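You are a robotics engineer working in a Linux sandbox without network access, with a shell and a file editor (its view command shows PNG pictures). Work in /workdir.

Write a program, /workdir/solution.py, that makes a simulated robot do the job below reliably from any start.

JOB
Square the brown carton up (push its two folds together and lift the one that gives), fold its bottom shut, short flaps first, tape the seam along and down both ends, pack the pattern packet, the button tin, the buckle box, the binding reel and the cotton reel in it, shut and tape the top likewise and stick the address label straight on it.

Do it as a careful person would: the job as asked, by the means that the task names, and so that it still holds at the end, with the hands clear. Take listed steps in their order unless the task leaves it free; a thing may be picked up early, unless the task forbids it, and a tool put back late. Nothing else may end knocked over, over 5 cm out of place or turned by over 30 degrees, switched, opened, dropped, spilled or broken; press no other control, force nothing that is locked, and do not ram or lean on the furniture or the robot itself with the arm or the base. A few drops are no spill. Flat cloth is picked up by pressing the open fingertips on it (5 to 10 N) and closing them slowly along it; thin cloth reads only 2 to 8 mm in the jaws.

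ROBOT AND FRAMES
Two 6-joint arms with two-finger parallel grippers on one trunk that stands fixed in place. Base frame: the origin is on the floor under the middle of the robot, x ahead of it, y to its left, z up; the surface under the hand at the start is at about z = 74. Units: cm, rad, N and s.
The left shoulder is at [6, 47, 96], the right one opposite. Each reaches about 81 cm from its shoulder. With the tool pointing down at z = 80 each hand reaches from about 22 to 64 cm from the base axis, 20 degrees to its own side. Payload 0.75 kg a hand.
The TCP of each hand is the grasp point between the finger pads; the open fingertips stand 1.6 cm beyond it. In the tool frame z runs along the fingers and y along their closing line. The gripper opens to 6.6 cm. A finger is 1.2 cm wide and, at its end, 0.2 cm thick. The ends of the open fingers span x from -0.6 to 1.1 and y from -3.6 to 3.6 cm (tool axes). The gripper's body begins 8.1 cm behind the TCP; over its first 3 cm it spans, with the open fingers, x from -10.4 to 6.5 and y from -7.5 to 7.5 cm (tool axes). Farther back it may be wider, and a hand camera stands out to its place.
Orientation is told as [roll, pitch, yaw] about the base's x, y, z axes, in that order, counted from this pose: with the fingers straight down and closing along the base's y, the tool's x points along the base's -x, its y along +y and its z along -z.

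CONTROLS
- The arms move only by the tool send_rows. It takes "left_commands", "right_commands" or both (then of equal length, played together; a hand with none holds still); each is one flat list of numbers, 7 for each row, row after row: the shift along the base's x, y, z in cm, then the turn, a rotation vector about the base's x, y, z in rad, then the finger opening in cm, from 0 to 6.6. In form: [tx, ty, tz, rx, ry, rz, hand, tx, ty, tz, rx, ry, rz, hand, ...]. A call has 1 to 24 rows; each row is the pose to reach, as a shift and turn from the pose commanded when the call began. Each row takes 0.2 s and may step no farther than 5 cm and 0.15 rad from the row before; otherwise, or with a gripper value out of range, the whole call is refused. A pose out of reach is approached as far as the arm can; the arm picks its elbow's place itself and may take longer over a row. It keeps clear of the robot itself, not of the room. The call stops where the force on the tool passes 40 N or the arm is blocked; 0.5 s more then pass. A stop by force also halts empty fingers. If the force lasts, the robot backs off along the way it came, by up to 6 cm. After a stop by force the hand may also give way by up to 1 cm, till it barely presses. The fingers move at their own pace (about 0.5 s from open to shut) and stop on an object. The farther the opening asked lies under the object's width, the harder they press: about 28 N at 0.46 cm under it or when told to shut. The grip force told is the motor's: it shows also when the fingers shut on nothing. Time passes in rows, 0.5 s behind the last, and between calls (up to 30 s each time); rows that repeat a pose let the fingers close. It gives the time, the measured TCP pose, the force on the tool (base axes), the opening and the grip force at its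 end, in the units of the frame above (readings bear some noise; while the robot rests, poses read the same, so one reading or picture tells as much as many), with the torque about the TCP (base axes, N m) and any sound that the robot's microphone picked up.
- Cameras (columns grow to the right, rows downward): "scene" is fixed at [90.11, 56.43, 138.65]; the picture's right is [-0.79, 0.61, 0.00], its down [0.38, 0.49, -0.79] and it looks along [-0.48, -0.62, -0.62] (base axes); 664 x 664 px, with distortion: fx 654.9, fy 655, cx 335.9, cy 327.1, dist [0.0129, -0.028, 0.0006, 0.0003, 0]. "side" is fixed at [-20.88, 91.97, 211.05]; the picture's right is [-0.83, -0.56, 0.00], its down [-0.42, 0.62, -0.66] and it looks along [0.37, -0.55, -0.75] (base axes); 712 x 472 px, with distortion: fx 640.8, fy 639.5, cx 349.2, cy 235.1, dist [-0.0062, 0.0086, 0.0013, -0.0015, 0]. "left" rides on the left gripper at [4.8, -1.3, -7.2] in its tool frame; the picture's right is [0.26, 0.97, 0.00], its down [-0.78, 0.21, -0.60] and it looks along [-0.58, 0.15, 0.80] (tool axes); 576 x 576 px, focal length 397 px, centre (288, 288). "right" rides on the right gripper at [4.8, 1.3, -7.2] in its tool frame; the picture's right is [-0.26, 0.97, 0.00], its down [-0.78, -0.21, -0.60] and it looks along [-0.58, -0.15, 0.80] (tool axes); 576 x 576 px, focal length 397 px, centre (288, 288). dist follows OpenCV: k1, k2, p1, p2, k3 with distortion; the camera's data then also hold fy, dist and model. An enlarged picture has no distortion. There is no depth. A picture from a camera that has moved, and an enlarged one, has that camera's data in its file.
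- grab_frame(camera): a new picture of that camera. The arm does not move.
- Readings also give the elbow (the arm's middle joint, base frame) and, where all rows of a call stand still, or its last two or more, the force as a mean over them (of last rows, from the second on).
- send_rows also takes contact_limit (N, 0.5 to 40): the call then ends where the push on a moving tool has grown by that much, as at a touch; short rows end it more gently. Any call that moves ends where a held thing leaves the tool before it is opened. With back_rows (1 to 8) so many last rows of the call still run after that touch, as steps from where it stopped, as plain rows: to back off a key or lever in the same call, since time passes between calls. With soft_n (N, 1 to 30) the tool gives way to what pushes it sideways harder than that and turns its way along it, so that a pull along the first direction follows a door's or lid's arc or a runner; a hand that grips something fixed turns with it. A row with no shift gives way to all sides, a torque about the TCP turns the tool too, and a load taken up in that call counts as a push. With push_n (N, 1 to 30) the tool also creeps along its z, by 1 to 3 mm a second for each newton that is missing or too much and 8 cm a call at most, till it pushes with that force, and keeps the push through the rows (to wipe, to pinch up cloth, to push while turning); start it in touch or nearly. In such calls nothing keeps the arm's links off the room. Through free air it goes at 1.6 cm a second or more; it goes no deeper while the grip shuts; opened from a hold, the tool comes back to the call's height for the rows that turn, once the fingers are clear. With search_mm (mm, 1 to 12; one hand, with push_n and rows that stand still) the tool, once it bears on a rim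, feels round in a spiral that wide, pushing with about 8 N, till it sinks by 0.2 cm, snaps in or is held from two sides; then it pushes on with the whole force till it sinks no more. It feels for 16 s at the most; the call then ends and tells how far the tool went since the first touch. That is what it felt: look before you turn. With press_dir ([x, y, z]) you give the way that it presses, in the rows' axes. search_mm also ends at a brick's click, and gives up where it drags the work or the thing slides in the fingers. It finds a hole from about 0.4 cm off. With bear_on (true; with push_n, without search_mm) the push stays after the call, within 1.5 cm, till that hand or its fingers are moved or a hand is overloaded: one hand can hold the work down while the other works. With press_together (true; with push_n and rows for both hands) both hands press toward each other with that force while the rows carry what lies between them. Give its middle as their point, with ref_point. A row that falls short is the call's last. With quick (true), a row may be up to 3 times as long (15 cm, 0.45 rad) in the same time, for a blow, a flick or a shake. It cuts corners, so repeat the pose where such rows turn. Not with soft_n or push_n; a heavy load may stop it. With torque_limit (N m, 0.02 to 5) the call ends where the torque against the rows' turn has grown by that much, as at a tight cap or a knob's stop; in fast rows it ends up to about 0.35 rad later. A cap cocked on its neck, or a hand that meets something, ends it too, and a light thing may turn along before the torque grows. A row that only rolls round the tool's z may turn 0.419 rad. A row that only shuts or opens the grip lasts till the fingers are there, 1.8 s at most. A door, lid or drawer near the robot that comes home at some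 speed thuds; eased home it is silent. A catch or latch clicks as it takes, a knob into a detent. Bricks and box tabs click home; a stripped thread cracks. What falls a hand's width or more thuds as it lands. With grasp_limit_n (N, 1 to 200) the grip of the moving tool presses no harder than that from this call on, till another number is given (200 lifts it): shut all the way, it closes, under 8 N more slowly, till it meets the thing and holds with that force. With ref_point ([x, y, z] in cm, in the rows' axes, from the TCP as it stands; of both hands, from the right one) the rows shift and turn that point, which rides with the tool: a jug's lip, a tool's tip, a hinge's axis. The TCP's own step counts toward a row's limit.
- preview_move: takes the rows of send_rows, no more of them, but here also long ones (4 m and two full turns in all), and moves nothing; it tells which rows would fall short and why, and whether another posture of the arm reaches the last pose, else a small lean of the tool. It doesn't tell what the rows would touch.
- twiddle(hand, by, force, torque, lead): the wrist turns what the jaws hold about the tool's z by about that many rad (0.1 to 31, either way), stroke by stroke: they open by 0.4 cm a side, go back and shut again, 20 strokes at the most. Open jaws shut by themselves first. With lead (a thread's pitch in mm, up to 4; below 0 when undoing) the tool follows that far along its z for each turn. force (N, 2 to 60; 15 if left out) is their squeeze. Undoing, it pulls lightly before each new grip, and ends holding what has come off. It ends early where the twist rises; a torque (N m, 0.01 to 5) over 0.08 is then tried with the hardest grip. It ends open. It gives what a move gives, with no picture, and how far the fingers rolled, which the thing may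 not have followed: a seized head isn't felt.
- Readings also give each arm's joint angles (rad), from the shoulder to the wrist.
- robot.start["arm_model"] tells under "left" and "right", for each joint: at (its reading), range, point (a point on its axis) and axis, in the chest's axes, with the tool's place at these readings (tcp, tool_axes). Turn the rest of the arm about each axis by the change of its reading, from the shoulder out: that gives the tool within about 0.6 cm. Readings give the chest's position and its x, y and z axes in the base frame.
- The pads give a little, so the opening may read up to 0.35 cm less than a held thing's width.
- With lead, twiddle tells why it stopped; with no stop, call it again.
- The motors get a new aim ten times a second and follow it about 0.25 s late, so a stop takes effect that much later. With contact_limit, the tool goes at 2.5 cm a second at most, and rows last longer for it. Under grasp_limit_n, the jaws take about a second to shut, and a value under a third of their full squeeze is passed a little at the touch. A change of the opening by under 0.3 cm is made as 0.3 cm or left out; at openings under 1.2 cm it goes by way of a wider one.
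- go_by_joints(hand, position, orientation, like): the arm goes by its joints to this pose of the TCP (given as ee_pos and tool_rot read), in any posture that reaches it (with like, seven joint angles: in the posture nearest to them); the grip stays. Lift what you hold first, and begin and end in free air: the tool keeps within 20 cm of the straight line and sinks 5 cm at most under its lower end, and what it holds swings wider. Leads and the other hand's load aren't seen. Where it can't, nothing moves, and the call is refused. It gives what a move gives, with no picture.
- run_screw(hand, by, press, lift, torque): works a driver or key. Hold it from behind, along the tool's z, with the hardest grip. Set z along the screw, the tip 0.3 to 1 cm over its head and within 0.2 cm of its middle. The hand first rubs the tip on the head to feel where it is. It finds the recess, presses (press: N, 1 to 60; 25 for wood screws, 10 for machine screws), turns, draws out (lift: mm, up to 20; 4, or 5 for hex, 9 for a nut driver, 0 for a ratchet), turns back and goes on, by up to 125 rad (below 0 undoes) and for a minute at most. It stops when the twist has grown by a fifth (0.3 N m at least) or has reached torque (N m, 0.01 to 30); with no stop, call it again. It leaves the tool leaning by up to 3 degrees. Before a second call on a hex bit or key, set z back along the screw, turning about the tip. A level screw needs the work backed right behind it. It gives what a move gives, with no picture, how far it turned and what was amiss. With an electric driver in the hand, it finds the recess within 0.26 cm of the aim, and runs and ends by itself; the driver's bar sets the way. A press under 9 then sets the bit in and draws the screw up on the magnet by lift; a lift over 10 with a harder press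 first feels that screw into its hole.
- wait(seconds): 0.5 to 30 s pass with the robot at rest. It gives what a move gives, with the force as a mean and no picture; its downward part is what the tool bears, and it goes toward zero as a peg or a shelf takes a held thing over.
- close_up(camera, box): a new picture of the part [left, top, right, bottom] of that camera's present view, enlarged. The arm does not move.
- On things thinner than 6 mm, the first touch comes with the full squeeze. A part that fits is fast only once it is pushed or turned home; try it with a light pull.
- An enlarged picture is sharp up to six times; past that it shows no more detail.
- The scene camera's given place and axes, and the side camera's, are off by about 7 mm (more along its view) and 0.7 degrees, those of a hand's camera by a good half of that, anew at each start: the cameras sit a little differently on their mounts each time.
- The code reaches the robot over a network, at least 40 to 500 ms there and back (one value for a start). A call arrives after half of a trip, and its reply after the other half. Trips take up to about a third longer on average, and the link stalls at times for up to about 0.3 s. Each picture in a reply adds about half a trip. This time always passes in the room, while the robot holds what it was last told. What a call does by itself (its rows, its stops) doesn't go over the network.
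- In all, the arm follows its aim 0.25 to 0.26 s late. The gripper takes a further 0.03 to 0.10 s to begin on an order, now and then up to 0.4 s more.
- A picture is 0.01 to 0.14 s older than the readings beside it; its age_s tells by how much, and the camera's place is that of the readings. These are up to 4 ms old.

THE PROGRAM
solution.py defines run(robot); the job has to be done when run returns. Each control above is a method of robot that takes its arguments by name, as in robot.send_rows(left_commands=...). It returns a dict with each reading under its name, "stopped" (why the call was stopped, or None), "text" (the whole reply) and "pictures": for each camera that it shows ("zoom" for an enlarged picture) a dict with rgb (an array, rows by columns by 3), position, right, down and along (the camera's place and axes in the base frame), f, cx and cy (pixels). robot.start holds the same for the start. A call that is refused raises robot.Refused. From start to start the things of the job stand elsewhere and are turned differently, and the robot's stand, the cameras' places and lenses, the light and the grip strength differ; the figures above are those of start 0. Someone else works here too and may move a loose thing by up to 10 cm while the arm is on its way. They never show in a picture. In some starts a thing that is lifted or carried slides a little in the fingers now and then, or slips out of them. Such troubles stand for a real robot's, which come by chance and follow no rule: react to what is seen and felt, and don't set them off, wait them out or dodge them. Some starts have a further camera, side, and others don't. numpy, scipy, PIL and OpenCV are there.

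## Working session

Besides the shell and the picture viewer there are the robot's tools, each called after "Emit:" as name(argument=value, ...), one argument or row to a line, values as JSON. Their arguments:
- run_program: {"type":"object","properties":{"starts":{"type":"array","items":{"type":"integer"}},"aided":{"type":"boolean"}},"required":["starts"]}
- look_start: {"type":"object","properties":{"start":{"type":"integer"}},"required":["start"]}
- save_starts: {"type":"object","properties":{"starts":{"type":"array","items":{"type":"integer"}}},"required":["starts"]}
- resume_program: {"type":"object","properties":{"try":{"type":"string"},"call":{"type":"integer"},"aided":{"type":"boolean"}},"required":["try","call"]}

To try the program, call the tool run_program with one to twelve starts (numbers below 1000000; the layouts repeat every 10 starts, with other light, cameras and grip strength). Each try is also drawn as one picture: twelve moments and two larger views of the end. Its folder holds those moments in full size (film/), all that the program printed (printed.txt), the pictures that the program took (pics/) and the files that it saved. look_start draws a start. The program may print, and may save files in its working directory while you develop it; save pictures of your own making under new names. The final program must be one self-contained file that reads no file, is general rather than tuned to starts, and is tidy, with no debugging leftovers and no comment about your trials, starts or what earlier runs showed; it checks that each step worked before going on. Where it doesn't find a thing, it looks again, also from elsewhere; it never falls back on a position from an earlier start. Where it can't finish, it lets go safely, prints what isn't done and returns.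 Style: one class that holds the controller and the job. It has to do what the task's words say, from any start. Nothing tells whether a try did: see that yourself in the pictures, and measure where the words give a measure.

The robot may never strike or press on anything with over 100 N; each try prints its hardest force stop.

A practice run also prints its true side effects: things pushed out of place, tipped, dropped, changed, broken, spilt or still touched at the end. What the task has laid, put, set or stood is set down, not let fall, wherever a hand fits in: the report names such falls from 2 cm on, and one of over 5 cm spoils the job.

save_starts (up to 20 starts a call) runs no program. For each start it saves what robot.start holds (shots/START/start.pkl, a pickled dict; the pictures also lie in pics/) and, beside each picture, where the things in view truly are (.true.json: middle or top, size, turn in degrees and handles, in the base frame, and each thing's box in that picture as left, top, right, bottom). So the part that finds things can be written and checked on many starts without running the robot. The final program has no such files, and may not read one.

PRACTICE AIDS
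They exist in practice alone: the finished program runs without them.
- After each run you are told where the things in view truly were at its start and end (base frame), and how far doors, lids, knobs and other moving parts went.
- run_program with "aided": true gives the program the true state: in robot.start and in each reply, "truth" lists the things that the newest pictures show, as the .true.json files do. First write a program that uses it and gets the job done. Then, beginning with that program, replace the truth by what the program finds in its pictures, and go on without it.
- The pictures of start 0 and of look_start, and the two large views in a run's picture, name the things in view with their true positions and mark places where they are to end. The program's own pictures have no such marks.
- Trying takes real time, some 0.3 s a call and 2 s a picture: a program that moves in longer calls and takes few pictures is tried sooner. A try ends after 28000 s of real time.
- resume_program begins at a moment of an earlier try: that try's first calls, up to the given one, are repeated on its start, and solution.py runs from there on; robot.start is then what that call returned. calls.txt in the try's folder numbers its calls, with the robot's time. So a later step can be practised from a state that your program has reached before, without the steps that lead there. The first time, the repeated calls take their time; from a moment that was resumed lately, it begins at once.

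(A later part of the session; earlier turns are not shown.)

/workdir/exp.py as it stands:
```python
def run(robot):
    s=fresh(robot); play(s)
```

```bash
cd /workdir && cat src/20_look.py src/85_job.py src/90_dev.py
```

```text
    # ---------------------------------------------------------------- looking

    def seen(self, camera, picture):
        """A picture as a view from its camera's given place; a hand camera's is told in tool axes."""
        rgb, f, centre = picture["rgb"], picture["f"], vec(picture["cx"], picture["cy"])
        if "dist" in picture:
            lens = [np.array([[f, 0, centre[0]], [0, fy, centre[1]], [0, 0, 1]]) for fy in (picture["fy"], f)]
            rgb = cv2.undistort(rgb, lens[0], vec(*picture["dist"]), None, lens[1])
        light, red, yellow, self.white[camera] = tones(rgb, self.white.get(camera))
        axes = Rotation.from_matrix(np.transpose([picture["right"], picture["down"], picture["along"]])).as_matrix()
        view = SimpleNamespace(origin=vec(*picture["position"]), axes=axes, f=f, centre=centre, light=light, red=red, yellow=yellow)
        if camera in HANDS:
            view.joints = self.joints(camera) - self.offset[camera]
            if camera in self.lens:
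                view.origin, view.axes = self.lens[camera].origin, self.lens[camera].axes
            else:
                R = Rotation.from_euler("xyz", self.reply[camera + "_tool_rot"]).as_matrix() @ np.diag([-1.0, 1.0, -1.0])
                view.origin, view.axes = (view.origin - self.reply[camera + "_ee_pos"]) @ R, R.T @ axes
        return view

    def snap(self, camera, target=None, reach=20):
        """A new view; a fixed camera's is enlarged to what lies within reach of a target."""
        if camera in HANDS or target is None:
            return self.seen(camera, self.robot.grab_frame(camera=camera)["pictures"][camera])
        lens = self.lens[camera]
        half = min(reach * lens.f / np.linalg.norm(target - lens.origin), min(lens.size) / 2 - 1)
        middle = np.clip(project(lens, target), half, vec(*lens.size) - half)
        box = [int(x) for x in (*(middle - half), *(middle + half))]
        return self.seen(camera, self.robot.close_up(camera=camera, box=box)["pictures"]["zoom"])

    def view(self, camera, target=None, reach=20):
        """A new view from the camera's true place."""
        view = moved(self.snap(camera, target, reach), self.mount[camera])
        if camera not in HANDS:
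            return view
        hidden = grown(covered(view, fingers(self.reply[camera + "_finger_gap"], 7)), 9)
        view.light[hidden] = view.red[hidden] = view.yellow[hidden] = np.nan
        return carried(view, *self.pose(camera))

    def outlooks(self, hand, target, near=24, far=42):
        """Poses within easy reach from which a hand's camera has a target in sight above the fingers, the nearest first."""
        lens, chance, poses = self.lens[hand], np.random.default_rng(0), []
        for _ in range(900):
            along = turn(heading(chance.uniform(0, 360)), chance.uniform(0, 42)) @ -UP
            right = unit(np.cross(heading(chance.uniform(0, 360)), along))
            R = turn(right, -chance.uniform(10, 22)) @ np.transpose([right, np.cross(along, right), along]) @ lens.axes.T
            p = target - along * chance.uniform(near, far) - R @ lens.origin
            q = postures(hand, p, R)[0]
            if stretch(hand, p, R) < 58 and room(q) > 0.25 and q[4] > 0.45 and abs(q[3]) < 1.3 and not self.headroom(hand, p, R):
                poses.append((np.abs(q - self.planned[hand]).sum(), q))
        return [q for _, q in sorted(poses, key=lambda pose: pose[0])]

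    @staticmethod
    def varied(postures, count):
        """The first of some postures, and those that differ most from the ones taken before."""
        taken = postures[:1]
        while 0 < len(taken) < count:
            taken.append(max(postures, key=lambda q: min(np.linalg.norm((q - other) * (3, 3, 3, 1.5, 1.5, 0.7)) for other in taken)))
        return taken

    def park(self, *hands):
        """Take hands up and aside, out of the way and out of the fixed cameras' sight."""
        self.swing(**{h: (vec(32, -MIRROR[h] * 52, 108), tool_axes(-UP, heading(90))) for h in hands})

    def find(self, name, masks, shape, height, yaws, hand, around, enough=0.55):
        """Roughly where a thing lies and how it is turned, from the fixed cameras and, failing those, from a hand's."""
        views = [self.view(camera) for camera in self.fixed]
        for q in self.varied(self.outlooks(hand, around, 34, 48), 5) + [None]:
            place, shown = search(views, masks, shape, height, yaws)
            if shown > enough:
                return place
            if q is not None:
                self.swing(**{hand: forward(hand, q)})
                views.append(self.view(hand))
        raise Trouble(f"the {name} is not to be seen")

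    def calibrate(self):
        """From many views of the flat carton, learn the errors of both arms and of all cameras, and where the table is free."""
        for _ in range(3):
            self.park(*HANDS)
            carton = self.find("flat carton", card_masks, lying, TABLE + 0.7, range(50, 131, 4), "left", vec(42, 0, TABLE))
            middle, series = vec(*carton[:2], TABLE) - heading(carton[2]) * WIDE / 2, {}
            before = {camera: self.snap(camera, middle, 26) for camera in self.fixed}
            for hand in HANDS:
                series[hand] = []
                for q in sorted(self.varied(self.outlooks(hand, middle, 27), 7), key=lambda q: q[5]):
                    self.swing(**{hand: (*forward(hand, q), OPEN)})
                    series[hand].append(self.snap(hand))
                self.park(hand)
            carton, errors, against = arm_errors(series, carton)
            mounts = {camera: camera_error([before[camera], self.snap(camera, middle, 26)], lying(*carton)) for camera in self.fixed}
            self.note(f"calibrated {carton} {against:.3f} {errors} {mounts}")
            if against < 0.06 and min(doubt for _, doubt in mounts.values()) < 0.1:
                break
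        else:
            raise Trouble("the views of the flat carton do not agree")
        self.fixed = [camera for camera in self.fixed if mounts[camera][1] < 0.1]
        self.mount.update({camera: mounts[camera][0] for camera in self.fixed})
        maps = []
        for hand in HANDS:
            self.offset[hand], self.mount[hand] = np.radians(errors[hand][:6]), errors[hand][6:]
            self.adopt(hand)
            for view in series[hand]:
                view = carried(moved(view, self.mount[hand]), *forward(hand, view.joints + self.offset[hand]))
                maps.append(overhead(view, (view.light > 0.6) | card_masks(view)[0], TABLE + 0.5))
        self.free = np.nansum(maps, axis=0) > 0.35 * np.isfinite(maps).sum(axis=0)
        self.rim, self.along = vec(*carton[:2], TABLE), heading(carton[2])

    def locate(self, shape, guesses, spread, hands=(), reach=22):
        """Fit a shape of the carton to new pictures; the hands named go and look too if those leave a doubt."""
        middle = np.mean(shape(*guesses[0]), axis=(0, 1))
        views = [self.view(camera, middle, reach) for camera in self.fixed]
        looks = [(hand, q) for hand in hands for q in self.varied(self.outlooks(hand, middle, 34, 46), 2)]
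        for hand, q in looks + [(None, None)]:
            for margin in (5, 14):
                x, against, length = match(views, card_masks, shape, guesses, spread, margin)
                if against < 0.1 and length > 25:
                    return x
            if hand:
                self.swing(**{hand: forward(hand, q)})
                views.append(self.view(hand))
                self.park(hand)
        raise Trouble("the carton is not as it should be")

    def sight(self, flaps=None, hands=(), slack=2.0):
        """Look where the standing carton is now; its upper flaps are about as told: far, left, near, right."""
        guess = [*self.rim[:2], azimuth(self.along), self.shear, *(self.flaps if flaps is None else flaps)]
        x = self.locate(standing(self.rim[2]), [guess], [slack, slack, 4 * slack, 5 * slack, 10, 10, 10, 10], hands)
        self.place(vec(*x[:2], self.rim[2]), x[2], x[3], x[4:])

    def place(self, rim, yaw, shear, flaps):
        """Keep in mind where the carton stands, and keep the hands' ways clear of it."""
        self.rim, self.along, self.shear, self.flaps = rim, heading(yaw), shear, vec(*flaps)
        lean = np.maximum(-sind(self.flaps), 0).reshape(2, 2).max(axis=0) * FLAP
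        self.blocks["carton"] = (rim, self.along, LONG / 2 + lean[1] + abs(cosd(shear)) * WIDE / 2, WIDE / 2 + lean[0],
                                 rim[2] + FLAP * cosd(self.flaps).max())

    # ---------------------------------------------------------------- the job

    def steps(self):
        return [("find the carton", self.calibrate), ("square the carton up", self.square), ("fold the bottom shut", self.fold_bottom)]


# ======== development aids
import pickle, glob, copy, os, time, traceback
DRY=False; SHOTS=True
np.set_printoptions(precision=1,suppress=True,linewidth=250)
_log=open('log.txt','w'); DEV=SimpleNamespace(s=None,n=0,truth={},fits=0,t0=time.time(),pics={})
def log(*a):
    _log.write(' '.join(f'{x:.2f}' if isinstance(x,float) else str(x) for x in a)+'\n'); _log.flush()
class Spy:
    def __init__(s,robot): s.robot=robot; s.start=robot.start; s.Refused=robot.Refused; DEV.truth={t['name']:t for t in robot.start.get('truth',[])}
    def __getattr__(s,name):
        def call(**k):
            DEV.n+=1; r=getattr(s.robot,name)(**k)
            if name not in('grab_frame','close_up'): DEV.truth={}
            DEV.truth.update({t['name']:t for t in r.get('truth',[])})
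            odd=[k[:60]+':'+str(v)[:50] for k,v in r.items() if ('reach' in k or 'heard' in k or 'clear' in k or 'short' in k) and v and 'chest' not in k and 'rip' not in str(v)]
            if r.get('stopped') or odd: log(f'  !! #{DEV.n}',where(),(r['stopped'] or '')[:90],*odd)
            return r
        return call
def where():
    import sys; f=sys._getframe(2)
    while f.f_code.co_name in('call','send','drive','follow','move','swing','settle','grip','both','land','bear','rewind','park'): f=f.f_back
    return f'{f.f_code.co_name}:{f.f_lineno}'
def _short(n): return n.replace('brown carton','').replace(' flap','').replace('bottom','B').replace('top','T').replace(' ','')
def angles():
    T={_short(n):t for n,t in DEV.truth.items() if n.startswith('brown')}; out=''
    for n in ('rightwall','leftwall','backwall'):
        if n in T: out+=f"th={T[n]['now'] if n!='backwall' else 180-T[n]['now']:.0f}"; break
    for e in 'BT':
        L=[f"{n[0]}{T[n+e]['now']:.0f}" for n in ('front','back','left','right') if n+e in T and abs(T[n+e]['now'])>=1.5]
        if L: out+=' '+e+'['+' '.join(L)+']'
    b=box_truth()
    if b: out+=f' C{b[0]} y{azimuth(b[1])%180:.0f}'+(f' TILT{np.degrees(np.arccos(abs(b[2][2]))):.0f}' if 0.05<abs(b[2][2])<0.9986 else '')
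    return out
def shot(s,P,half=24,cam='scene'):
    lens=s.lens[cam]; r=min(half*lens.f/np.linalg.norm(P-lens.origin),min(lens.size)/2-1); m=np.clip(project(lens,P),r,vec(*lens.size)-r)
    s.robot.close_up(camera=cam,box=[int(b) for b in (*(m-r),*(m+r))])
def note(s,tag,P=None,half=24,hands=HANDS):
    if DRY: return
    if P is None: return log(f'#{DEV.n}',tag)
    if SHOTS: shot(s,vec(P[0],P[1],max(P[2],82)),half)
    o=f"#{DEV.n} {tag}"
    for h in hands: o+=f" {h[0]}e{s.pose(h)[0]-s.aim[h][0]}F{np.round(s.reply[h+'_wrist_force']).astype(int)}"
    log(o,angles())
Packer.note=note
def box_truth():
    """centre, a (toward the carton's left wall), t (toward its top), theta"""
    for n in ('left','right','back'):
        w=DEV.truth.get('brown carton %s wall'%n)
        if not w: continue
        c=vec(*w['centre']); k=unit(vec(*w['axis'])); d=unit(vec(*w['pivot'])-c); th=w['now']
        if n=='left': t=-k; d=turn(t,-1.3)@d; a=turn(t,th-180)@d; return c-a*11.18,a,t,th
        if n=='right': t=-k; d=turn(t,-1.3)@-d; a=turn(t,th-180)@d; return c+a*11.18,a,t,th
        t=-k; th=180-th; a=turn(t,-0.9)@-d; return c-turn(t,180-th)@a*7.68,a,t,th
_seen=Packer.seen
def seen(s,camera,picture):
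    v=_seen(s,camera,picture); v.rgb=picture['rgb']; v.call=DEV.n
    if 'dist' in picture:
        K=[np.array([[v.f,0,v.centre[0]],[0,fy,v.centre[1]],[0,0,1]]) for fy in (picture['fy'],v.f)]; v.rgb=cv2.undistort(v.rgb,K[0],vec(*picture['dist']),None,K[1])
    return v
Packer.seen=seen
def overlay(views,solids,masks=None):
    ims=[]
    for v in views:
        im=v.rgb.copy()
        for so in solids: cv2.polylines(im,[cv2.convexHull((np.clip(project(v,so),-1e4,1e4)*8-4).round().astype(np.int32))],True,(255,0,255),1,cv2.LINE_AA,3)
        ims.append(cv2.resize(im,None,fx=480/len(im),fy=480/len(im),interpolation=cv2.INTER_AREA))
    cv2.imwrite(f'fit_{DEV.n:04d}.jpg',np.hstack(ims)[...,::-1])
def keep(tag,views,**more):
    with open('views.pkl','ab') as f: pickle.dump(dict(n=DEV.n,tag=tag,truth=DEV.truth,views=[{k:(cv2.imencode('.jpg',x,[1,96])[1] if k=='rgb' else x) for k,x in vars(v).items() if k not in('light','red','yellow','samples')}|{'hidden':np.packbits(np.isnan(v.light))} for v in views],white=dict(DEV.s.white),**more),f)
_match=match
def match(views,masks,shape,guesses,spread,margin):
    x,against,length=_match(views,masks,shape,guesses,spread,margin); err=''
    overlay(views,shape(*x)); keep(shape.__name__,views,x=x,guesses=guesses,spread=spread,margin=margin,rim=DEV.s.rim)
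    b=box_truth()
    if masks is card_masks and b:
        c,a,t,th=b; c0=np.mean(shape(*x)[::3],axis=(0,1)); th=180-th if t[2]<-0.7 else th
        err=f'err{vec(*(c0-c),(x[2]-azimuth(a)+90)%180-90,(x[3] if len(x)>3 else 2)-th)} '+angles()
    log(f'#{DEV.n} fit',x,f'v{len(views)} m{margin} {against:.2f} L{length:.0f}',err); return x,against,length
def save(s,name):
    pickle.dump({k:v for k,v in s.__dict__.items() if k not in('robot','reply')},open(f'state_{DEV.n:04d}.pkl','wb')); log(f'== #{DEV.n} {name} t{s.reply["time"]:.0f} real{time.time()-DEV.t0:.0f}')
def fresh(robot):
    DEV.s=Packer(Spy(robot)); return DEV.s
def resumed(robot,run,call):
    s=DEV.s=Packer.__new__(Packer); s.__dict__.update(pickle.load(open(f'/workdir/runs/{run}/state_{call:04d}.pkl','rb'))); s.robot=Spy(robot); s.reply=robot.start; DEV.n=call
    if DRY: robot.take(s); s.reply=robot.r
    return s
def play(s,first=0,last=None):
    for name,step in s.steps()[first:last]:
        if not DRY: save(s,name)
        try: step()
        except Exception as why: log('TROUBLE',name,repr(why)[:200],[f'{f.name}:{f.lineno}' for f in traceback.extract_tb(why.__traceback__)][1:]); return False
    if not DRY: save(s,'end')
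    return True
```

```bash
cd /workdir && cat src/30_square.py src/40_turn.py
```

```text
    # ---------------------------------------------------------------- squaring the carton

    @staticmethod
    def leaning(inward, lean, cube_inward=True):
        """Tool axes: fingers down, their tips leaning toward `inward`, closing across that direction."""
        z = inward * sind(lean) - UP * cosd(lean)
        return tool_axes(z, np.cross(inward, UP) * (1 if cube_inward else -1))

    def left_fold(self, hands=HANDS):
        """Look where the flat carton lies now, and give the middle of its left fold."""
        x, y, yaw = self.locate(lying, [[*self.rim[:2], azimuth(self.along)]], [4, 4, 10], hands, 30)
        self.rim, self.along = vec(x, y, TABLE), heading(yaw)
        return self.rim + self.along * LONG / 2

    def free_run(self, start, way, half_width):
        """How far the table is free from a place on, in a strip."""
        steps = np.arange(1.0, 12, 0.2)
        strip = start + steps[:, None, None] * way + np.linspace(-half_width, half_width, 21)[:, None] * np.cross(way, UP)
        cells = np.clip(((strip[..., :2] - GRID[0, 0]) / STEP).round().astype(int), 0, np.subtract(self.free.shape, 1))
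        return steps[np.argmax(np.append((~self.free[cells[..., 0], cells[..., 1]]).sum(axis=1)[:-1] > 2, True))]

    def make_room(self):
        """Slide the flat carton until a hand fits in beside each fold, and give the middle of the left one."""
        gun = self.find("tape gun", gun_masks, resting_gun, TABLE + 5.5, range(-40, 61, 5), "right", vec(42, -36, TABLE))
        roll = vec(*gun[:2], TABLE) + turn(UP, gun[2]) @ ROLL
        for tries in range(4, -1, -1):
            fold, left = self.left_fold(), self.along
            other = fold - left * (LONG + WIDE)
            gaps = [self.free_run(fold, left, 4), self.free_run(other, -left, 4)]
            if abs((roll - other) @ np.cross(left, UP)) < ROLL_RADIUS + 4:
                gaps[1] = min(gaps[1], (other - roll) @ left - ROLL_RADIUS - 5)
            by = np.clip(min(4 - min(gaps), abs(gaps[0] - gaps[1]) / 2), 0, 8) * np.sign(gaps[0] - gaps[1])
            self.note(f"gaps {vec(*gaps)} by {by:.1f} gun {gun}")
            if min(gaps) > 2.8 or abs(by) < 0.6 or not tries:
                return fold
            self.drag(fold, left, by * 1.2)

    def drag(self, fold, left, by):
        """Slide the flat carton to the left, or to the right, with the fingertips of one hand on top of it."""
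        hand, way = ("right", left) if by > 0 else ("left", -left)
        R = self.leaning(way, 15)
        spot = fold - left * (28 if by > 0 else 9) + UP * 1.0
        self.swing(**{hand: (*at_tip(spot + UP * 6, R, -EDGE), OPEN)})
        self.move(1.5, **{hand: at_tip(spot + UP * 0.3, R, -EDGE)})
        force = way * 3 - UP * 6
        self.follow(1.0, **{hand: [(*at_tip(spot, R, -EDGE), OPEN, -UP * 6), (*at_tip(spot + left * by, R, -EDGE), OPEN, force)]})
        self.move(**{hand: at_tip(spot + left * by + UP * 7, R, -EDGE)})

    def both(self, holds, step=4.0):
        return self.follow(step, left=[h[0] for h in holds], right=[h[1] for h in holds])

    def square_up(self, fold, left, over=139):
        """Push the folds together and lift the right one. `fold` is the left one's middle, `left` points to it from the other."""
        drift = np.clip(fold[1] - 19, -4, 11)
        stop, lifter = self.leaning(-left, 22), self.leaning(left, 16)
        near, far = fold + left * 1.9, fold - left * (LONG + WIDE + 2.1)
        self.swing(left=(*at_tip(near + UP * 9, stop, -EDGE), SPREAD), right=(*at_tip(far + UP * 9, lifter, -EDGE), SPREAD))
        if np.linalg.norm(self.left_fold(()) - fold) > 1:
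            return
        self.move(left=at_tip(near + UP * 2, stop, -EDGE), right=at_tip(far + UP * 2, lifter, -EDGE))
        self.settle(*HANDS)
        self.land(left=at_tip(near, stop, -EDGE), right=at_tip(far, lifter, -EDGE))
        self.move(right=self.shifted("right", UP * 0.35 + left * 0.6), left=self.shifted("left", UP * 0.05))
        apart = (self.tips("left", EDGE) - self.tips("right", EDGE)) @ left
        self.move(0.6, right=self.shifted("right", left * (apart - LONG - WIDE + 1.0)))
        near, far = self.tips("left", EDGE), self.tips("right", EDGE)

        def hold(angle, tilt, force):
            """Both hands with the carton opened by `angle` and its left corner raised by `tilt` about the edge on the table."""
            moved = -left * np.interp(angle, [40, 90], [0, drift]) - UP * np.interp(angle, [40, 90], [0, 0.6])
            a = near + moved + LONG * (left * (cosd(tilt) - 1) + UP * sind(tilt))
            b = far + moved + WIDE * (left * (1 - cosd(angle - tilt)) + UP * (sind(angle - tilt) - sind(2)))
            along = unit(b - a) * force
            return ((*at_tip(a, self.leaning(-left, max(22, angle - tilt - 37)), EDGE), SPREAD, along - UP * 2 * (angle < 15)),
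                    (*at_tip(b, self.leaning(left, np.interp(angle, [2, 8, 90, 150], [16, 23, 30, 40])), EDGE), SPREAD, -along))

        self.both([hold(a, 0, f) for a, f in [(2, 8), (3, 14), (5, 16), (8, 18), (11, 20), (14, 21), (17, 21)]], 1.5)
        self.note("lifted")
        self.both([hold(a, 0, np.interp(a, [17, 38], [20, 5])) for a in range(20, 42, 3)])
        self.both([hold(a, (a - 42) * 0.66, 3) for a in range(46, 96, 5)])
        self.both([hold(a, (a - 42) * 0.66, 3) for a in np.linspace(96, over, 13)])
        self.both([hold(a, t, 0) for a, t in zip(np.linspace(over, 92, 12), np.linspace((over - 42) * 0.66, 22, 12))])
        p, R = self.aim["right"]
        self.both([(hold(92, t, 0)[0], (p - left * out + UP * out / 2, R)) for t, out in ((20, 2), (17, 5), (14, 8))])
        self.follow(1.0, left=[self.shifted("left", left * 3), self.shifted("left", left * 5 + UP * 3)])
        self.note("free", fold - left * 22 + UP * 8)

    def square(self):
        """Open the flat carton into a tube and stand that on its top flaps."""
        for _ in range(4):
            self.square_up(self.make_room(), self.along)
            opened = (self.tips("left") - self.rim) @ self.along - LONG / 2 - 4
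            self.park(*HANDS)
            guesses = [[*(self.rim + self.along * shift)[:2], azimuth(self.along), shear] for shift, shear in ((opened, 75), (0, 30), (0, 2))]
            x, y, yaw, shear = self.locate(lying, guesses, [4, 4, 10, 15], HANDS, 28)
            self.rim, self.along = vec(x, y, TABLE), heading(yaw)
            if shear > 12:
                break
        if shear < 50:
            raise Trouble("the carton does not stay open")
        self.stand_up(self.rim, self.along, shear, vec(39.5, 0, TABLE), 100)
        self.sight(hands=HANDS, slack=3)

    def stand_up(self, base, along, angle, place, yaw):
        """Pinch the upper bottom flap of the lying tube and raise it until the tube stands on its top flaps."""
        axis, slant = np.cross(along, UP), UP * sind(angle) - along * cosd(angle)
        centre, hinge = base + slant * WIDE / 2, base + slant * WIDE + UP * CARD * 1.5 - axis * HIGH / 2
        lever = UP * (WIDE + CARD) - axis * (HIGH + FLAP)

        def pinch(hinge, R, gap, back=0.0):
            z = R @ (axis * cosd(20) - along * sind(20))
            return hinge - R @ axis * 5.0 - z * back, tool_axes(z, R @ UP), gap

        self.blocks["carton"] = (centre, along, 13.5, 12.6, TABLE + 15.5)
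        R = turn(along, 20)
        self.swing(left=pinch(hinge - UP * 0.8, R, OPEN, 7))
        self.move(2, left=pinch(hinge - UP * 0.8, R, OPEN))
        self.follow(left=[pinch(hinge + UP * dz, R, gap) for dz, gap in ((0, 5), (1, 3), (2, 0), (3, 0))])
        self.note("pinched", centre)
        path = []
        for f in np.linspace(0, 1, 15):
            R = turn(UP, (yaw - azimuth(along)) * f) @ turn(along, 20 + 70 * f)
            spot = hinge + (place + heading(yaw - 90) * WIDE / 2 - hinge) * f
            spot[2] = TABLE + (R @ lever)[2] + np.interp(f, [0, 0.8, 1], [2.5, 2.5, 1.6])
            path.append(pinch(spot, R, 0))
        self.follow(left=path)
        self.note("up", place + UP * 14)
        self.grip("left", 5)
        self.move(left=self.shifted("left", UP * 5 + heading(yaw) * 3 - heading(yaw - 90) * 2))
        self.place(place + UP * (FLAP + HIGH + 0.1), yaw, 180 - angle + 8, [0] * 4)
        self.park("left")


    # ---------------------------------------------------------------- flaps

    @staticmethod
    def endwise(hand, out, lean, aside=0.0):
        """Tool axes: closing line along `out`, the hand leaning back toward `out` and by `aside` toward its camera."""
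        camera = np.cross(out, UP) * MIRROR[hand]
        return tool_axes(-UP - out * np.tan(np.radians(lean)) - camera * np.tan(np.radians(aside)), -out * MIRROR[hand])

    def near_hinge(self):
        """The middle of the crease of the long flap on the robot's side."""
        return self.rim + heading(azimuth(self.along) + 180 - self.shear) * WIDE / 2

    def anchor(self, hand):
        """Pinch the long flap on the robot's side."""
        own, roll = -self.along * MIRROR[hand], turn(self.along, self.flaps[2])
        hinge = self.near_hinge() + np.cross(UP, self.along) * CARD / 2
        R = roll @ tool_axes(-UP * cosd(25) - own * sind(25), np.cross(own, UP))
        spot = hinge + roll @ UP * 4.8 + own * 1.5
        self.swing(**{hand: (spot + roll @ UP * 5, R, OPEN)})
        self.move(2, **{hand: (spot, R)})
        self.grip(hand, 0)

    def fold_short(self, hand, corner, out, start, over):
        """Fold in the short flap whose hinge has its middle at `corner`, starting next to the corner that is held."""
        side = np.cross(UP, out) * MIRROR[hand]

        def push(angle, clear=0.0, force=4.0):
            along, normal = UP * cosd(angle) - out * sind(angle), out * cosd(angle) + UP * sind(angle)
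            R = self.endwise(hand, out, 28, np.interp(angle, [35, 90], [-12, 8]))
            spot = corner + side * np.interp(angle, [35, 80], [start, 1.5]) + along * np.interp(angle, [30, 90], [6.2, 5.5])
            return (*at_tip(spot + normal * (CARD + clear), R), 0, -normal * force)

        self.swing(**{hand: push(0, 5, 0)[:3]})
        self.move(**{hand: push(0, 3, 0)})
        self.settle(hand)
        self.follow(1.5, **{hand: [push(0, 0, 0)] + [push(a) for a in (0, 10, 20, 30)]})
        self.note("30", corner)
        self.follow(1.5, **{hand: [push(a) for a in range(40, 91, 10)]})
        self.note("90", corner)
        self.follow(1.5, **{hand: [push(a, 0, 6) for a in np.linspace(100, over, 6)]})
        self.note("over", corner)
        self.follow(2, **{hand: [push(a, 0, 0) for a in (120, 100, 80, 60)] + [push(60, 9, 0)]})
        self.note("let", corner)

    def fold_shorts(self, rim, along):
        """Fold in both short flaps at once."""
        def push(angle, clear=0.0, force=0.0):
            return [self.on_flap(rim + out * LONG / 2 - UP * 0.4, out, angle, self.endwise(hand, out, 28), np.interp(angle, [30, 90], [6.2, 5.5]),
                                 clear, force=force) for hand, out in zip(HANDS, (along, -along))]

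        self.swing(**{h: goal[:3] for h, goal in zip(HANDS, push(0, 4))})
        self.both([push(0)] + [push(a, 0, 4) for a in range(0, 91, 10)], 1.5)
        self.note("90", rim)
        self.both([push(a, 0, 6) for a in np.linspace(100, 130, 4)], 1.5)
        self.note("over", rim)
        self.both([push(a) for a in (120, 100, 80, 60)] + [push(60, 7)], 2)
        self.note("let", rim)

    def draw_round(self, place, yaw):
        """Slide the carton to a place and a direction by the flap that the right hand pinches."""
        (p, R), centre, along = self.aim["right"], self.rim, self.along
        turns = [(f, turn(UP, (yaw - azimuth(along)) * f)) for f in np.linspace(0, 1, 10)]
        self.follow(2, right=[(centre + (place - centre) * vec(f, f, 0) + T @ (p - centre) + UP * 0.2, T @ R) for f, T in turns])
        self.grip("right", 3.2)
        self.move(right=self.shifted("right", self.aim["right"][1][:, 2] * -7))
        self.place(vec(*place[:2], centre[2]), yaw, self.shear, self.flaps)

    def on_flap(self, hinge, out, angle, R, radius, clear=0.0, gap=0.0, force=0.0):
        """Fingertips on the outer face of a flap that is folded in by `angle`."""
        along, normal = UP * cosd(angle) - out * sind(angle), out * cosd(angle) + UP * sind(angle)
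        return (*at_tip(hinge + along * radius + normal * (CARD + clear), R), gap, -normal * force)

    def fold_long(self, splay=0.0):
        """Hold the short flaps flat and fold the long ones over them; the left hand stays on those, a finger on each."""
        rim, along, across = self.rim, self.along, np.cross(self.along, UP)
        hinge = rim + across * (WIDE + CARD) / 2 + along * 7.5
        seam = along

        def astride(angle, radius, gap, down=0.0, out=0.0, lever=0.0):
            roll = turn(seam, -angle)
            R = roll @ tool_axes(-seam * sind(48) - UP * cosd(48), np.cross(seam, UP))
            return (*at_tip(hinge + seam * out + roll @ UP * radius + across * lever * sind(splay), R), gap, -UP * down)

        def press(height, force=0.0):
            R = tool_axes(along * sind(34) - UP * cosd(34), -across)
            return (*at_tip(rim - along * 6.5 - across * 2.5 + UP * height, R), 0, -UP * force)

        def near(angle, clear=0.0, force=0.0):
            R = turn(along, -10) @ tool_axes(along * sind(33) - UP * cosd(33), -across)
            return self.on_flap(rim - across * WIDE / 2 + along * 0.5, -across, angle, R, np.interp(angle, [50, 90], [6, 5.3]), clear, force=force)

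        def far(angle, clear=0.0, force=0.0):
            R = tool_axes(-along * sind(40) - UP * cosd(40), across)
            return self.on_flap(rim + across * WIDE / 2 + along * 6, across, angle, R, np.interp(angle, [50, 90], [6, 5.3]), clear, force=force)

        self.swing(right=press(8)[:3], left=astride(0, 7, OPEN, 0, 7, 7)[:3])
        self.move(2, right=press(4), left=astride(0, 4, OPEN, 0, 0, 5.5))
        self.follow(1.2, right=[press(4), press(3), press(-0.3, 5)], left=[astride(0, 4, 3.2, 0, 0, 4), astride(0, 3, 3.2, 0, 0, 1.5), astride(0, 0, 3.2, 6)])
        self.follow(1.5, left=[astride(a, a / 27, 3.2, 6) for a in (11, 22, 33)] + [astride(33, 1.6, gap, 4) for gap in (1.5, 0, 0)]
                    + [astride(a, 1.6, 0, 4) for a in (41, 49)])
        self.note("49", rim, 18)
        self.follow(right=[press(3), press(8.5)])
        self.sight([49, 85, -splay, 85])
        rim, along, across = self.rim, self.along, np.cross(self.along, UP)
        p, R, gap, _ = near(-splay, 3)
        self.follow(right=[(p + UP * 3, R, gap), (p, R), near(-splay)])
        more = 0.0
        for angles in ((0, 10, 20), (30, 40, 50), (62, 76, 90)):
            forces = [np.interp(a, [0, 15, 90], [3, 6, 10]) + more for a in angles]
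            self.follow(1.2, right=[near(a, 0, f) for a, f in zip(angles, forces)],
                        left=[(*astride(49, 1.6, 0)[:3], -UP * 4 - across * f * cosd(a)) for a, f in zip(angles, forces)])
            more = np.clip(more + 1.5 * (self.pose("left")[0] - self.aim["left"][0] + self.aim["right"][0] - self.pose("right")[0]) @ across, 0, 6)
            self.note(f"near {more:.1f}", rim, 18)
        self.follow(1.5, left=[astride(46, 2, 0), astride(33, 2, 0), astride(33, 2.5, 2), astride(30, 5, 2, 0, 7)])
        self.note("off", rim, 18)
        p, R, gap, _ = far(10, 3)
        self.follow(left=[(p + along * 7 + UP * 2, R, 0), (p, R)])
        angles = (15, 30, 45, 60, 75, 90)
        forces = np.interp(angles, [15, 45, 90], [1, 5, 11])
        self.follow(1.2, left=[far(a, 0, f) for a, f in zip(angles, forces)],
                    right=[(*near(90)[:3], -UP * 14 + across * f * cosd(a) / 2) for a, f in zip(angles, forces)])
        self.note("far90", rim, 18)
        p, R, _, force = far(90, 0, 11)
        tip = p + R[:, 2] * TIP
        self.follow(1.0, left=[(*at_tip(tip, turn(along, roll) @ R, 0, gap / 2), gap, force * more)
                               for roll, gap, more in ((14, 0, 1), (14, 1.5, 1), (14, 3, 1), (14, 4.6, 1), (7, 4.6, 1.1), (0, 4.6, 1.3))])
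        self.move(right=self.shifted("right", UP * 6 - along * 6 - across * 6))
        self.note("held", rim, 18)

    def fold_bottom(self):
        """Fold the short flaps one by one while the other hand holds the tube, then the long ones."""
        for hand, other in (HANDS[::-1], HANDS):
            self.anchor(other)
            self.sight()
            out = -self.along * MIRROR[hand]
            self.fold_short(hand, self.near_hinge() + out * LONG / 2 + np.cross(self.along, UP) * WIDE / 2 - UP * 0.4, out, -5.8, 135)
            self.park(hand)
            self.flaps[2 + int(MIRROR[hand])], self.shear = 66, 92
            if other == "left":
                self.grip(other, 4)
                self.move(left=self.shifted(other, UP * 6 - out * 12))
            self.sight(hands=[hand])
        self.draw_round(vec(39, -5, 0), 146)
        self.sight(hands=["left"])
        self.fold_long()
        self.sight([90] * 4)
```

```bash
cd /workdir && cat src/50_tape.py src/60_flip.py src/70_pack.py; cat dry.py; cat mk.sh lg.sh lastz.sh; cat ed.py
```

```text
    # ---------------------------------------------------------------- taping

    @staticmethod
    def gun_grasp(tilt):
        return tool_axes(vec(sind(tilt), 0, -cosd(tilt)), vec(0, -1, 0))

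    def take_gun(self, centre, yaw):
        G = turn(UP, yaw)
        spot, R = centre + G @ HANDLE, G @ self.gun_grasp(45)
        self.swing(right=(spot + UP * 10, R, OPEN))
        self.move(2, right=(spot + UP * 3, R))
        self.settle("right")
        self.move(1.5, right=(spot, R))
        self.grip("right", 0)
        self.follow(1.5, right=[(spot + UP * 3, R, 0, UP * 4), (spot + UP * 14, R, 0, UP * 4)])
        self.grasp = self.gun_grasp(50)
        self.load["right"] = [(GUN_OUTLINE - HANDLE) @ self.grasp]

    def return_gun(self, centre, yaw):
        G = turn(UP, yaw)
        spot, R = centre + G @ HANDLE, G @ self.grasp
        weight = wrench(UP * 4, G @ (vec(3, 0, 0) - HANDLE))
        self.swing(right=(spot + UP * 12, R))
        self.move(2, right=(spot + UP * 3, R, 0, weight))
        self.settle("right")
        self.follow(0.7, right=[(spot, R, 0, weight), (spot - UP * 0.3, R)])
        self.note("gun down", centre, 18)
        self.grip("right", OPEN)
        del self.load["right"]
        self.move(2, right=(spot + UP * 12, R))

    def gun_at(self, roller, way, lean, force=np.zeros(3)):
        """The right hand's pose with the roller at a place, travelling along `way`, the handle leaning ahead by `lean`."""
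        x, z = -UP * cosd(lean) - way * sind(lean), np.cross(UP, way)
        G = np.column_stack([x, np.cross(z, x), z])
        return roller + G @ (HANDLE - ROLLER), G @ self.grasp, 0, wrench(force, G @ (ROLLER - HANDLE)) + wrench(UP * 4, G @ (vec(3, 0, 0) - HANDLE))

    def roller(self, pose):
        return pose[0] + pose[1] @ self.grasp.T @ (ROLLER - HANDLE)

    def tape(self, top, way):
        """Roll the tape up the right end, along the seam and down the left end of the shut face whose middle is `top`."""
        across, half, miss = np.cross(way, UP), LONG / 2 + CARD, np.zeros(3)

        def on(a, z, facing, lean, force=0.0, clear=0.0):
            normal = UP * cosd(facing) + way * sind(facing)
            return self.gun_at(top + way * a + UP * z + normal * (ROLLER_RADIUS + clear) + miss, way, lean, -normal * force)

        def roll(normal, *stops):
            self.follow(1.0, right=[on(*stop) for stop in stops])
            off = self.roller(self.pose("right")) - self.roller(self.aim["right"])
            if not DRY: miss[:] += normal * np.clip(off @ normal, -1.2, 1.2)
            assert DRY or np.linalg.norm(off) < 3.5 and np.abs(miss).max() < 3
            self.rolled(top, way, miss)

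        self.swing(right=on(-half, 2, -90, -10, 0, 3)[:3])
        self.move(right=on(-half, 2, -90, -10, 0, 2))
        self.settle("right")
        self.rolled(top, way, miss, "left")
        self.bear("left", 20)
        roll(-way, (-half, -5.5, -90, -10, 0, 2), (-half, -5.5, -90, -10, 5))
        roll(-way, (-half, -4, -90, -10, 5))
        roll(0 * UP, (-half, -1, -90, -10, 5), (-half, 1, -90, -10, 2), (-half, 2.5, -90, -8, 0), (1.2 - half, 0, 0, 0, 0, 1.3))
        roll(UP, (1.2 - half, 0, 0, 0, 0), (1.2 - half, 0, 0, 0, 8))
        roll(UP, (-7, 0, 0, 8, 9))
        roll(UP, (-3, 0, 0, 10, 9))
        self.move(left=self.shifted("left", UP * 6))
        self.settle("left")
        spot, R = top + across * 6 + way * 4, self.leaning(-across, 32)
        self.follow(left=[(*at_tip(spot + UP * 5, R), OPEN), at_tip(spot + UP * 0.8, R)])
        self.bear("left", 20)
        roll(UP, (3, 0, 0, 30, 9))
        roll(UP, (half - 2.5, 0, 0, 50, 9))
        for beyond in (2.2, 3.4, 4.6):
            roll(0 * UP, (half + beyond, 0, 0, 55, 8))
            if self.roller(self.pose("right"))[2] < top[2] + miss[2] - 0.3:
                break
        miss += way * (beyond - 2.2 - miss @ way / 2)
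        roll(way, (half, -2, 90, 55, 0, 1), (half, -2, 90, 55, 5))
        roll(way, (half, -3, 90, 55, 5))
        roll(way, (half, -5.5, 90, 55, 5))
        roll(0 * UP, (half, -5.5, 90, 50, 0, 3), (half, -4, 90, 40, 0, 7))
        roll(0 * UP, (half, 5, 90, 30, 0, 8))
        roll(0 * UP, (half - 6, 9, 90, 25, 0, 2))

    # ---------------------------------------------------------------- turning the carton over

    def turn_over(self, centre, along, place, yaw):
        """Clamp two opposite corner edges in the open jaws and roll the carton half a turn about that diagonal."""
        side = np.cross(along, UP)
        corner = along * (LONG / 2 + CARD) + side * (WIDE / 2 + CARD)
        start, end = vec(*centre[:2], TABLE + 10.3), vec(*place[:2], TABLE + 7.6)
        high = vec(40, -4, TABLE + 20)
        swivel = (117 - azimuth(corner), yaw + azimuth(along) - 2 * azimuth(corner))

        def hug(middle, twist, roll, force=0.0, clear=0.0):
            B, hands = turn(UP, twist) @ turn(corner, roll), []
            for sign, tilt, aside in ((1, 25, -12), (-1, 40, 8)):
                out = turn(UP, aside) @ unit(along + side) * sign
                R = B @ tool_axes(-out * cosd(tilt * cosd(roll)) - UP * sind(tilt * cosd(roll)), np.cross(out, UP) * -sign)
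                spot = corner * sign - turn(UP, 2 * aside) @ unit(along + side) * sign * OPEN / 2 + out * clear
                hands.append((*at_tip(middle + B @ spot, R), OPEN, B @ unit(corner) * -sign * force))
            return hands

        left, right = hug(start + UP * 12, 0, 0, 0, 8)
        self.swing(right=right[:3])
        self.rewind("left", *left[:2], 1)
        self.both([hug(start, 0, 0, 0, 6)])
        self.settle(*HANDS)
        self.note("before", centre)
        self.both([hug(start, 0, 0, 0, 0), hug(start, 0, 0, 6), hug(start, 0, 0, 12)], 1.0)
        self.note("hug", centre)
        self.both([hug(start + (high - start) * f + UP * 2 * (f < 0.3), swivel[0] * f, 0, 12) for f in (0, 0.5, 1)], 2.0)
        self.note("up", high)
        for rolls in np.arange(7.5, 181, 7.5).reshape(4, -1):
            self.both([hug(high, swivel[0], roll, 12) for roll in rolls])
            self.note("roll", high)
        self.both([hug(high + (end + UP * 2 - high) * f, np.interp(f, [0, 1], swivel), 180, 12) for f in (0.3, 0.6, 1)], 2.5)
        self.note("low", end)
        self.both([hug(end - UP * 0.5, swivel[1], 180, 12), hug(end - UP * 0.5, swivel[1], 180, 0), hug(end, swivel[1], 180, 0, 5)], 0.8)
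        self.both([hug(end + UP * 12, swivel[1], 180, 0, 5)])
        self.note("down", end)

    # ---------------------------------------------------------------- packing

    def spread(self, rim, along):
        """Bend both long flaps outward, so that a hand gets in between them."""
        def push(angle, clear=0.0, force=0.0, rise=0.0):
            hands = []
            for hand in HANDS:
                out, own = np.cross(along, UP) * MIRROR[hand], -along * MIRROR[hand]
                R = tool_axes(-UP * cosd(28) - own * sind(28), np.cross(own, UP))
                hands.append(self.on_flap(rim + out * WIDE / 2 + own / 2 + UP * rise, -out, angle, R, 5.3, clear, force=force))
            return hands

        left, right = push(0, 1.8, 0, 5)
        self.swing(right=(right[0] + UP * 2 - along * 4, right[1], 0))
        self.rewind("left", left[0] + UP * 4 + along * 8, left[1])
        self.both([(left, right), push(0, 1.8)])
        self.both([push(a, 0, np.interp(a, [0, 15, 90], [0, 5, 10])) for a in (0, 10, 20, 30, 38, 45)], 1.2)
        self.both([push(35), push(20), push(5, 1), push(5, 1, 0, 6)], 2)
        self.move(right=self.shifted("right", UP * 6 - along * 18))
        self.note("spread", rim)

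    def pack(self, name, floor, along):
        size, shift, y, level, lean = GOODS[name]
        centre, yaw = self.spot(name)
        R_put = tool_axes(-UP * cosd(lean) - along * sind(lean), np.cross(along, UP))
        hold = max(size[2] / 2 - 1.8, 0.8 - size[2] / 2) * UP + along * shift
        put = at_tip(floor + along * y + UP * (level + size[2] / 2) + hold, R_put)
        q_put = postures("left", *put)[0]
        yaws = np.arange(0, 360, 15) if size[0] == size[1] else (yaw, yaw + 180)
        poses = [at_tip(centre + T @ hold, T @ R_put) for T in (turn(UP, a - azimuth(along)) for a in yaws)]
        p, R = min(poses, key=lambda pose: np.abs(postures("left", *pose)[0] - q_put).sum() + 3 * max(stretch("left", *pose) - 55, 0))
        self.swing(left=(p + UP * 9, R, OPEN))
        self.glance(name)
        self.move(2, left=(p + UP * 2.6, R))
        self.settle("left")
        self.glance(name)
        self.move(1.0, left=(p, R))
        self.glance(name)
        self.grip("left", 0, grasp_limit_n=15)
        self.move(2, left=(p + UP * 8, R))
        self.note(f"{name} gap {self.reply['left_finger_gap']}", centre, 14, ["left"])
        self.load["left"] = [np.array([(x, y, z) for x in (-0.5, 0.5) for y in (-0.5, 0.5) for z in (-0.5, 0.5)]) * size @ turn(UP, azimuth(along)).T @ R_put + vec(0, 0, TIP)]
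        p, R = put
        above = p + UP * (HIGH + FLAP + 2 - level)
        self.swing(left=(above, R))
        self.settle("left")
        self.glance(name)
        self.follow(1.5, left=[(p + UP * 6, R), (p + UP * 3, R)])
        self.move(0.7, left=(p + UP * 0.1, R))
        self.note("put", floor + UP * 10, 18, ["left"])
        self.glance(name)
        self.grip("left", OPEN)
        del self.load["left"]
        self.follow(2, left=[(p + UP * 5, R), (above, R)])
        self.glance(name)
# python3 dry.py [starts] [v]erbose [r]ender [q]uiet about hands
import solution as m,fake,sys,numpy as np
from vis import flat_from_truth
from solution import vec,heading,azimuth,UP,turn,block,disc
m.DRY=True; P=m.Packer; O=dict(P.__dict__); R='r' in sys.argv; CARD=(150,122,90)
def install(S,f):
    c,al,T=flat_from_truth(S%10); w=c+al*7.5; L=T['address label']
    gun=vec(*(vec(*L['centre'])+m.turn(UP,L['yaw']+91)@vec(-2.7,13,0))[:2],L['yaw']+100); P.T=T
    f.things={'carton':[(p,CARD) for p in m.lying(w[0],w[1],azimuth(al))],'gun':list(zip(m.resting_gun(*gun),[(160,108,55),(165,65,60)]))}
    f.things['board']=[(block(vec(*T['button tin']['centre'][:2],74.45),np.eye(3),(34,34,0.9)),(78,82,87))] if 0 else []
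    def dr(s,fold,left,by): O['drag'](s,fold,left,by); s.rim=s.rim+left*by*0.83
    def locate(s,shape,g,*a,**k):
        f.things['carton']=[(p,CARD) for p in shape(*g[0])]; return O['locate'](s,shape,g,*a,**k) if R else vec(*g[0])
    P.drag=dr; P.locate=locate
    if not R:
        def calibrate(s): s.park(*m.HANDS); s.rim=vec(w[0],w[1],74); s.along=al; s.free=np.ones(m.GRID.shape[:2],bool)
        def find(s,name,*a,**k): return gun if 'gun' in name else vec(*T[name]['centre'][:2],T[name]['yaw'])
        P.calibrate=calibrate; P.find=find
    try: import drymore; drymore.install(m,f,T,gun,O,R)
    except ImportError: pass
for S in [int(a) for a in sys.argv[1:] if a.isdigit()] or range(10):
    print('start',S); f=fake.Fake(S,m,'v' in sys.argv); install(S,f); f.near=1.5 if 'q' in sys.argv else 4.5
    m.run(f)
    print('  calls',f.n,'time',round(f.t),*[l for l in open('log.txt') if 'TROUBLE' in l][-1:])
#!/bin/bash
cd /workdir; cat src/[0-9]*.py exp.py > solution.py; python3 -c "import solution"
#!/bin/bash
# logs of the newest run; optional start number
n=$(ls runs | tail -1 | cut -d_ -f1); for d in runs/${n}_start${1:-*}; do echo "# $d"; sed 's/array//g; s/  */ /g; s/\[ /[/g; s/ \]/]/g; s/\. / /g; s/\.\]/]/g; s/-0 /0 /g' $d/log.txt; done
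#!/bin/bash
# lastz.sh count cols size [run]
d=${4:-$(ls -d runs/* | tail -1)}; python3 mont.py v/m.png $2 $3 $(ls $d/pics/*.png | grep -v _scene | tail -$1)
import glob
def sub(a,b,f=None):
    fs=[g for g in ([f] if f else sorted(glob.glob('/workdir/src/*.py'))) if a in open(g).read()]
    assert len(fs)==1 and open(fs[0]).read().count(a)==1,(fs,[open(g).read().count(a) for g in fs],a)
    s=open(fs[0]).read(); open(fs[0],'w').write(s.replace(a,b))
def redo(name,text,f=None):
    """replace a whole method or function"""
    import re
    for g in ([f] if f else sorted(glob.glob('/workdir/src/[0-8]*.py'))):
        s=open(g).read(); m=re.search(r'^(    @staticmethod\n)?( *)def %s\(.*\n((\2 .*)?\n)*'%name,s,re.M) if name else None
        if m and len(m.group(2))<=4:
            old=m.group(0); tail=old[len(old.rstrip('\n')):]
            open(g,'w').write(s[:m.start()]+(text.strip('\n')+tail if text.strip() else '')+s[m.end():]); return
    raise KeyError(name)
```

```bash
cd /workdir && cat fake.py && ./mk.sh && python3 dry.py 0 q | tail -5
```

```text
# kinematic stand-in for the robot: reports reach, joint margins and wrist singularity for each call
import numpy as np, pickle, json, glob, sys
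from scipy.spatial.transform import Rotation
from scipy.spatial import cKDTree
def _box(x,y,z): return np.array(np.meshgrid(*[np.linspace(a,b,max(2,int((b-a)/0.9))) for a,b in (x,y,z)])).reshape(3,-1).T
HP=np.vstack([_box((-1,1),(-3.6,3.6),(-3,1.6)),_box((-2,2),(-4.5,4.5),(-8,-3)),_box((-2.8,2.8),(-7.5,7.5),(-12,-8.1)),_box((2,6.5),(-2.3,2.3),(-9,-6.5)),_box((-10.4,-3),(-2.2,2.2),(-14,-10)),_box((-3.5,3.5),(-3.5,3.5),(-23,-12))])
HT=cKDTree(HP)
def apart(a,b): return HT.query((b[0]+HP[::3]@b[1].T-a[0])@a[1])[0].min() if np.linalg.norm(a[0]-b[0])<35 else 20
class Fake:
    class Refused(Exception): pass
    def __init__(s,S,mod,verbose=False,start=None):
        s.m=mod; s.v=verbose; s.start=start or pickle.load(open(f'/workdir/shots/{S}/start.pkl','rb')); s.r=dict(s.start); s.n=0; s.t=0
        T={}
        for f in glob.glob(f'/workdir/shots/{S}/pics/*.true.json'):
            for t in json.load(open(f))['things']: T[t['name']]=t
        s.start['truth']=s.r['truth']=list(T.values())
        s.q={h:np.delete(np.array(s.r[h+'_joint angles']),2) for h in mod.HANDS}; s.c={h:mod.forward(h,s.q[h]) for h in s.q}; s.trace=[]
    def send_rows(s,**k):
        m=s.m; s.n+=1; bad=''; n=0; tr={}
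        for h in m.HANDS:
            if h+'_commands' not in k: continue
            rows=np.array(k[h+'_commands']).reshape(-1,7); n=len(rows); p0,R0=s.c[h]; W=[];Q=[];J=[]; pp,RR=p0,R0; tr[h]=[]
            for r in rows:
                p,R=p0+r[:3],m.rotation(r[3:6])@R0
                assert np.linalg.norm(p-pp)<5 and np.linalg.norm(m.rotvec(R@RR.T))<0.15; pp,RR=p,R
                q=m.nearest_posture(h,p,R,s.q[h]); J.append(np.abs(q-s.q[h]).max()); s.q[h]=q; W.append(m.stretch(h,p,R)); Q.append(q); tr[h].append((p,R,r[6]))
            s.c[h]=(p,R); Q=np.array(Q); rm=min(m.room(q) for q in Q); sg=np.abs(Q[:,4]).min()
            if s.v or max(W)>59.7 or rm<0.05 or sg<0.3 or max(J)>0.45: bad+=f' {h[0]}: w{max(W):.1f} room{rm:.2f} q4 {sg:.2f} jump{max(J):.2f} q={np.round(q,2).tolist()}'
            s.r[h+'_ee_pos']=list(p); s.r[h+'_tool_rot']=list(Rotation.from_matrix(R@np.diag([-1.,1,-1])).as_euler('xyz')); s.r[h+'_joint angles']=list(np.insert(q,2,0)); s.r[h+'_finger_gap']=r[6]
        d=min(apart(*[tr[h][i] if h in tr else s.c[h] for h in m.HANDS]) for i in range(n))
        if d<s.near: bad+=f' HANDS {d:.1f} apart'
        s.trace.append(tr); s.t+=n*0.2+0.8; s.r['time']=s.t; s.r['stopped']=None; s.r['text']=''
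        if bad:
            f=sys._getframe()
            while f.f_code.co_name in('send_rows','send','drive','follow','move','swing','settle','grip','both','call','park'): f=f.f_back
            print(f'  call {s.n} {f.f_code.co_name}:{f.f_lineno}',bad)
        return dict(s.r)
    def go_by_joints(s,hand,position,orientation,like):
        m=s.m; R=Rotation.from_euler('xyz',orientation).as_matrix()@np.diag([-1.,1,-1]); p=np.array(position); q=s.q[hand]=m.nearest_posture(hand,p,R,np.delete(like,2)); s.c[hand]=(p,R)
        s.r[hand+'_joint angles']=list(np.insert(q,2,0)); s.r[hand+'_ee_pos']=list(p); s.r[hand+'_tool_rot']=list(orientation); s.n+=1; s.t+=3; return dict(s.r)
    def grab_frame_(s): pass
    def close_up(s,**k): return dict(s.r)
    def grab_frame(s,**k): return dict(s.r,pictures=s.start['pictures'])
    def wait(s,**k): return dict(s.r)
def take(s,p): s.c=dict(p.sent); s.q=dict(p.planned); s.r.update({h+'_joint angles':list(np.insert(p.planned[h]-p.offset[h],2,0)) for h in s.q})
Fake.take=take
# crude renderer: s.things = {name: [(solid, colour)]}
import cv2
def render(s,cam,box=None):
    m=s.m; pic={k:v for k,v in s.start['pictures'][cam].items() if k not in('dist','fy','model')}; H,W=pic['rgb'].shape[:2]; L=m.DEV.s.lens[cam]
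    v=m.SimpleNamespace(origin=L.origin,axes=L.axes,f=L.f,centre=L.centre); extra=[]
    if cam in m.HANDS:
        p,R=m.forward(cam,s.q[cam]); v.origin,v.axes=p+R@v.origin,R@v.axes; extra=[(p+f@R.T,(30,30,30)) for f in m.fingers(s.r[cam+'_finger_gap'],7)]
    if box is not None:
        k=min(W/(box[2]-box[0]),H/(box[3]-box[1])); v.f=v.f*k; v.centre=(v.centre-(np.array(box[:2])+box[2:])/2)*k+(W/2,H/2)
    im=np.full((H,W,3),200,np.uint8); cast=np.exp([m.DEV.s.white[cam][0],0,-m.DEV.s.white[cam][1]])
    for solid,col in sorted(sum(s.things.values(),[]),key=lambda x:x[0][:,2].max())+extra:
        if ((solid-v.origin)@v.axes[:,2]).min()>1: cv2.fillConvexPoly(im,cv2.convexHull((np.clip(m.project(v,solid),-1e4,1e4)*8-4).round().astype(np.int32)),col,8,3)
    pic.update(rgb=np.clip(im*cast,0,255).astype(np.uint8),f=v.f,cx=v.centre[0],cy=v.centre[1],position=v.origin,right=v.axes[:,0],down=v.axes[:,1],along=v.axes[:,2]); return pic
Fake.grab_frame=lambda s,camera: dict(pictures={camera:render(s,camera)},text='')
Fake.close_up=lambda s,camera,box: dict(pictures={'zoom':render(s,camera,box)},text='')
start 0
  call 62 fold_long:994  HANDS 1.4 apart
  calls 63 time 138
```

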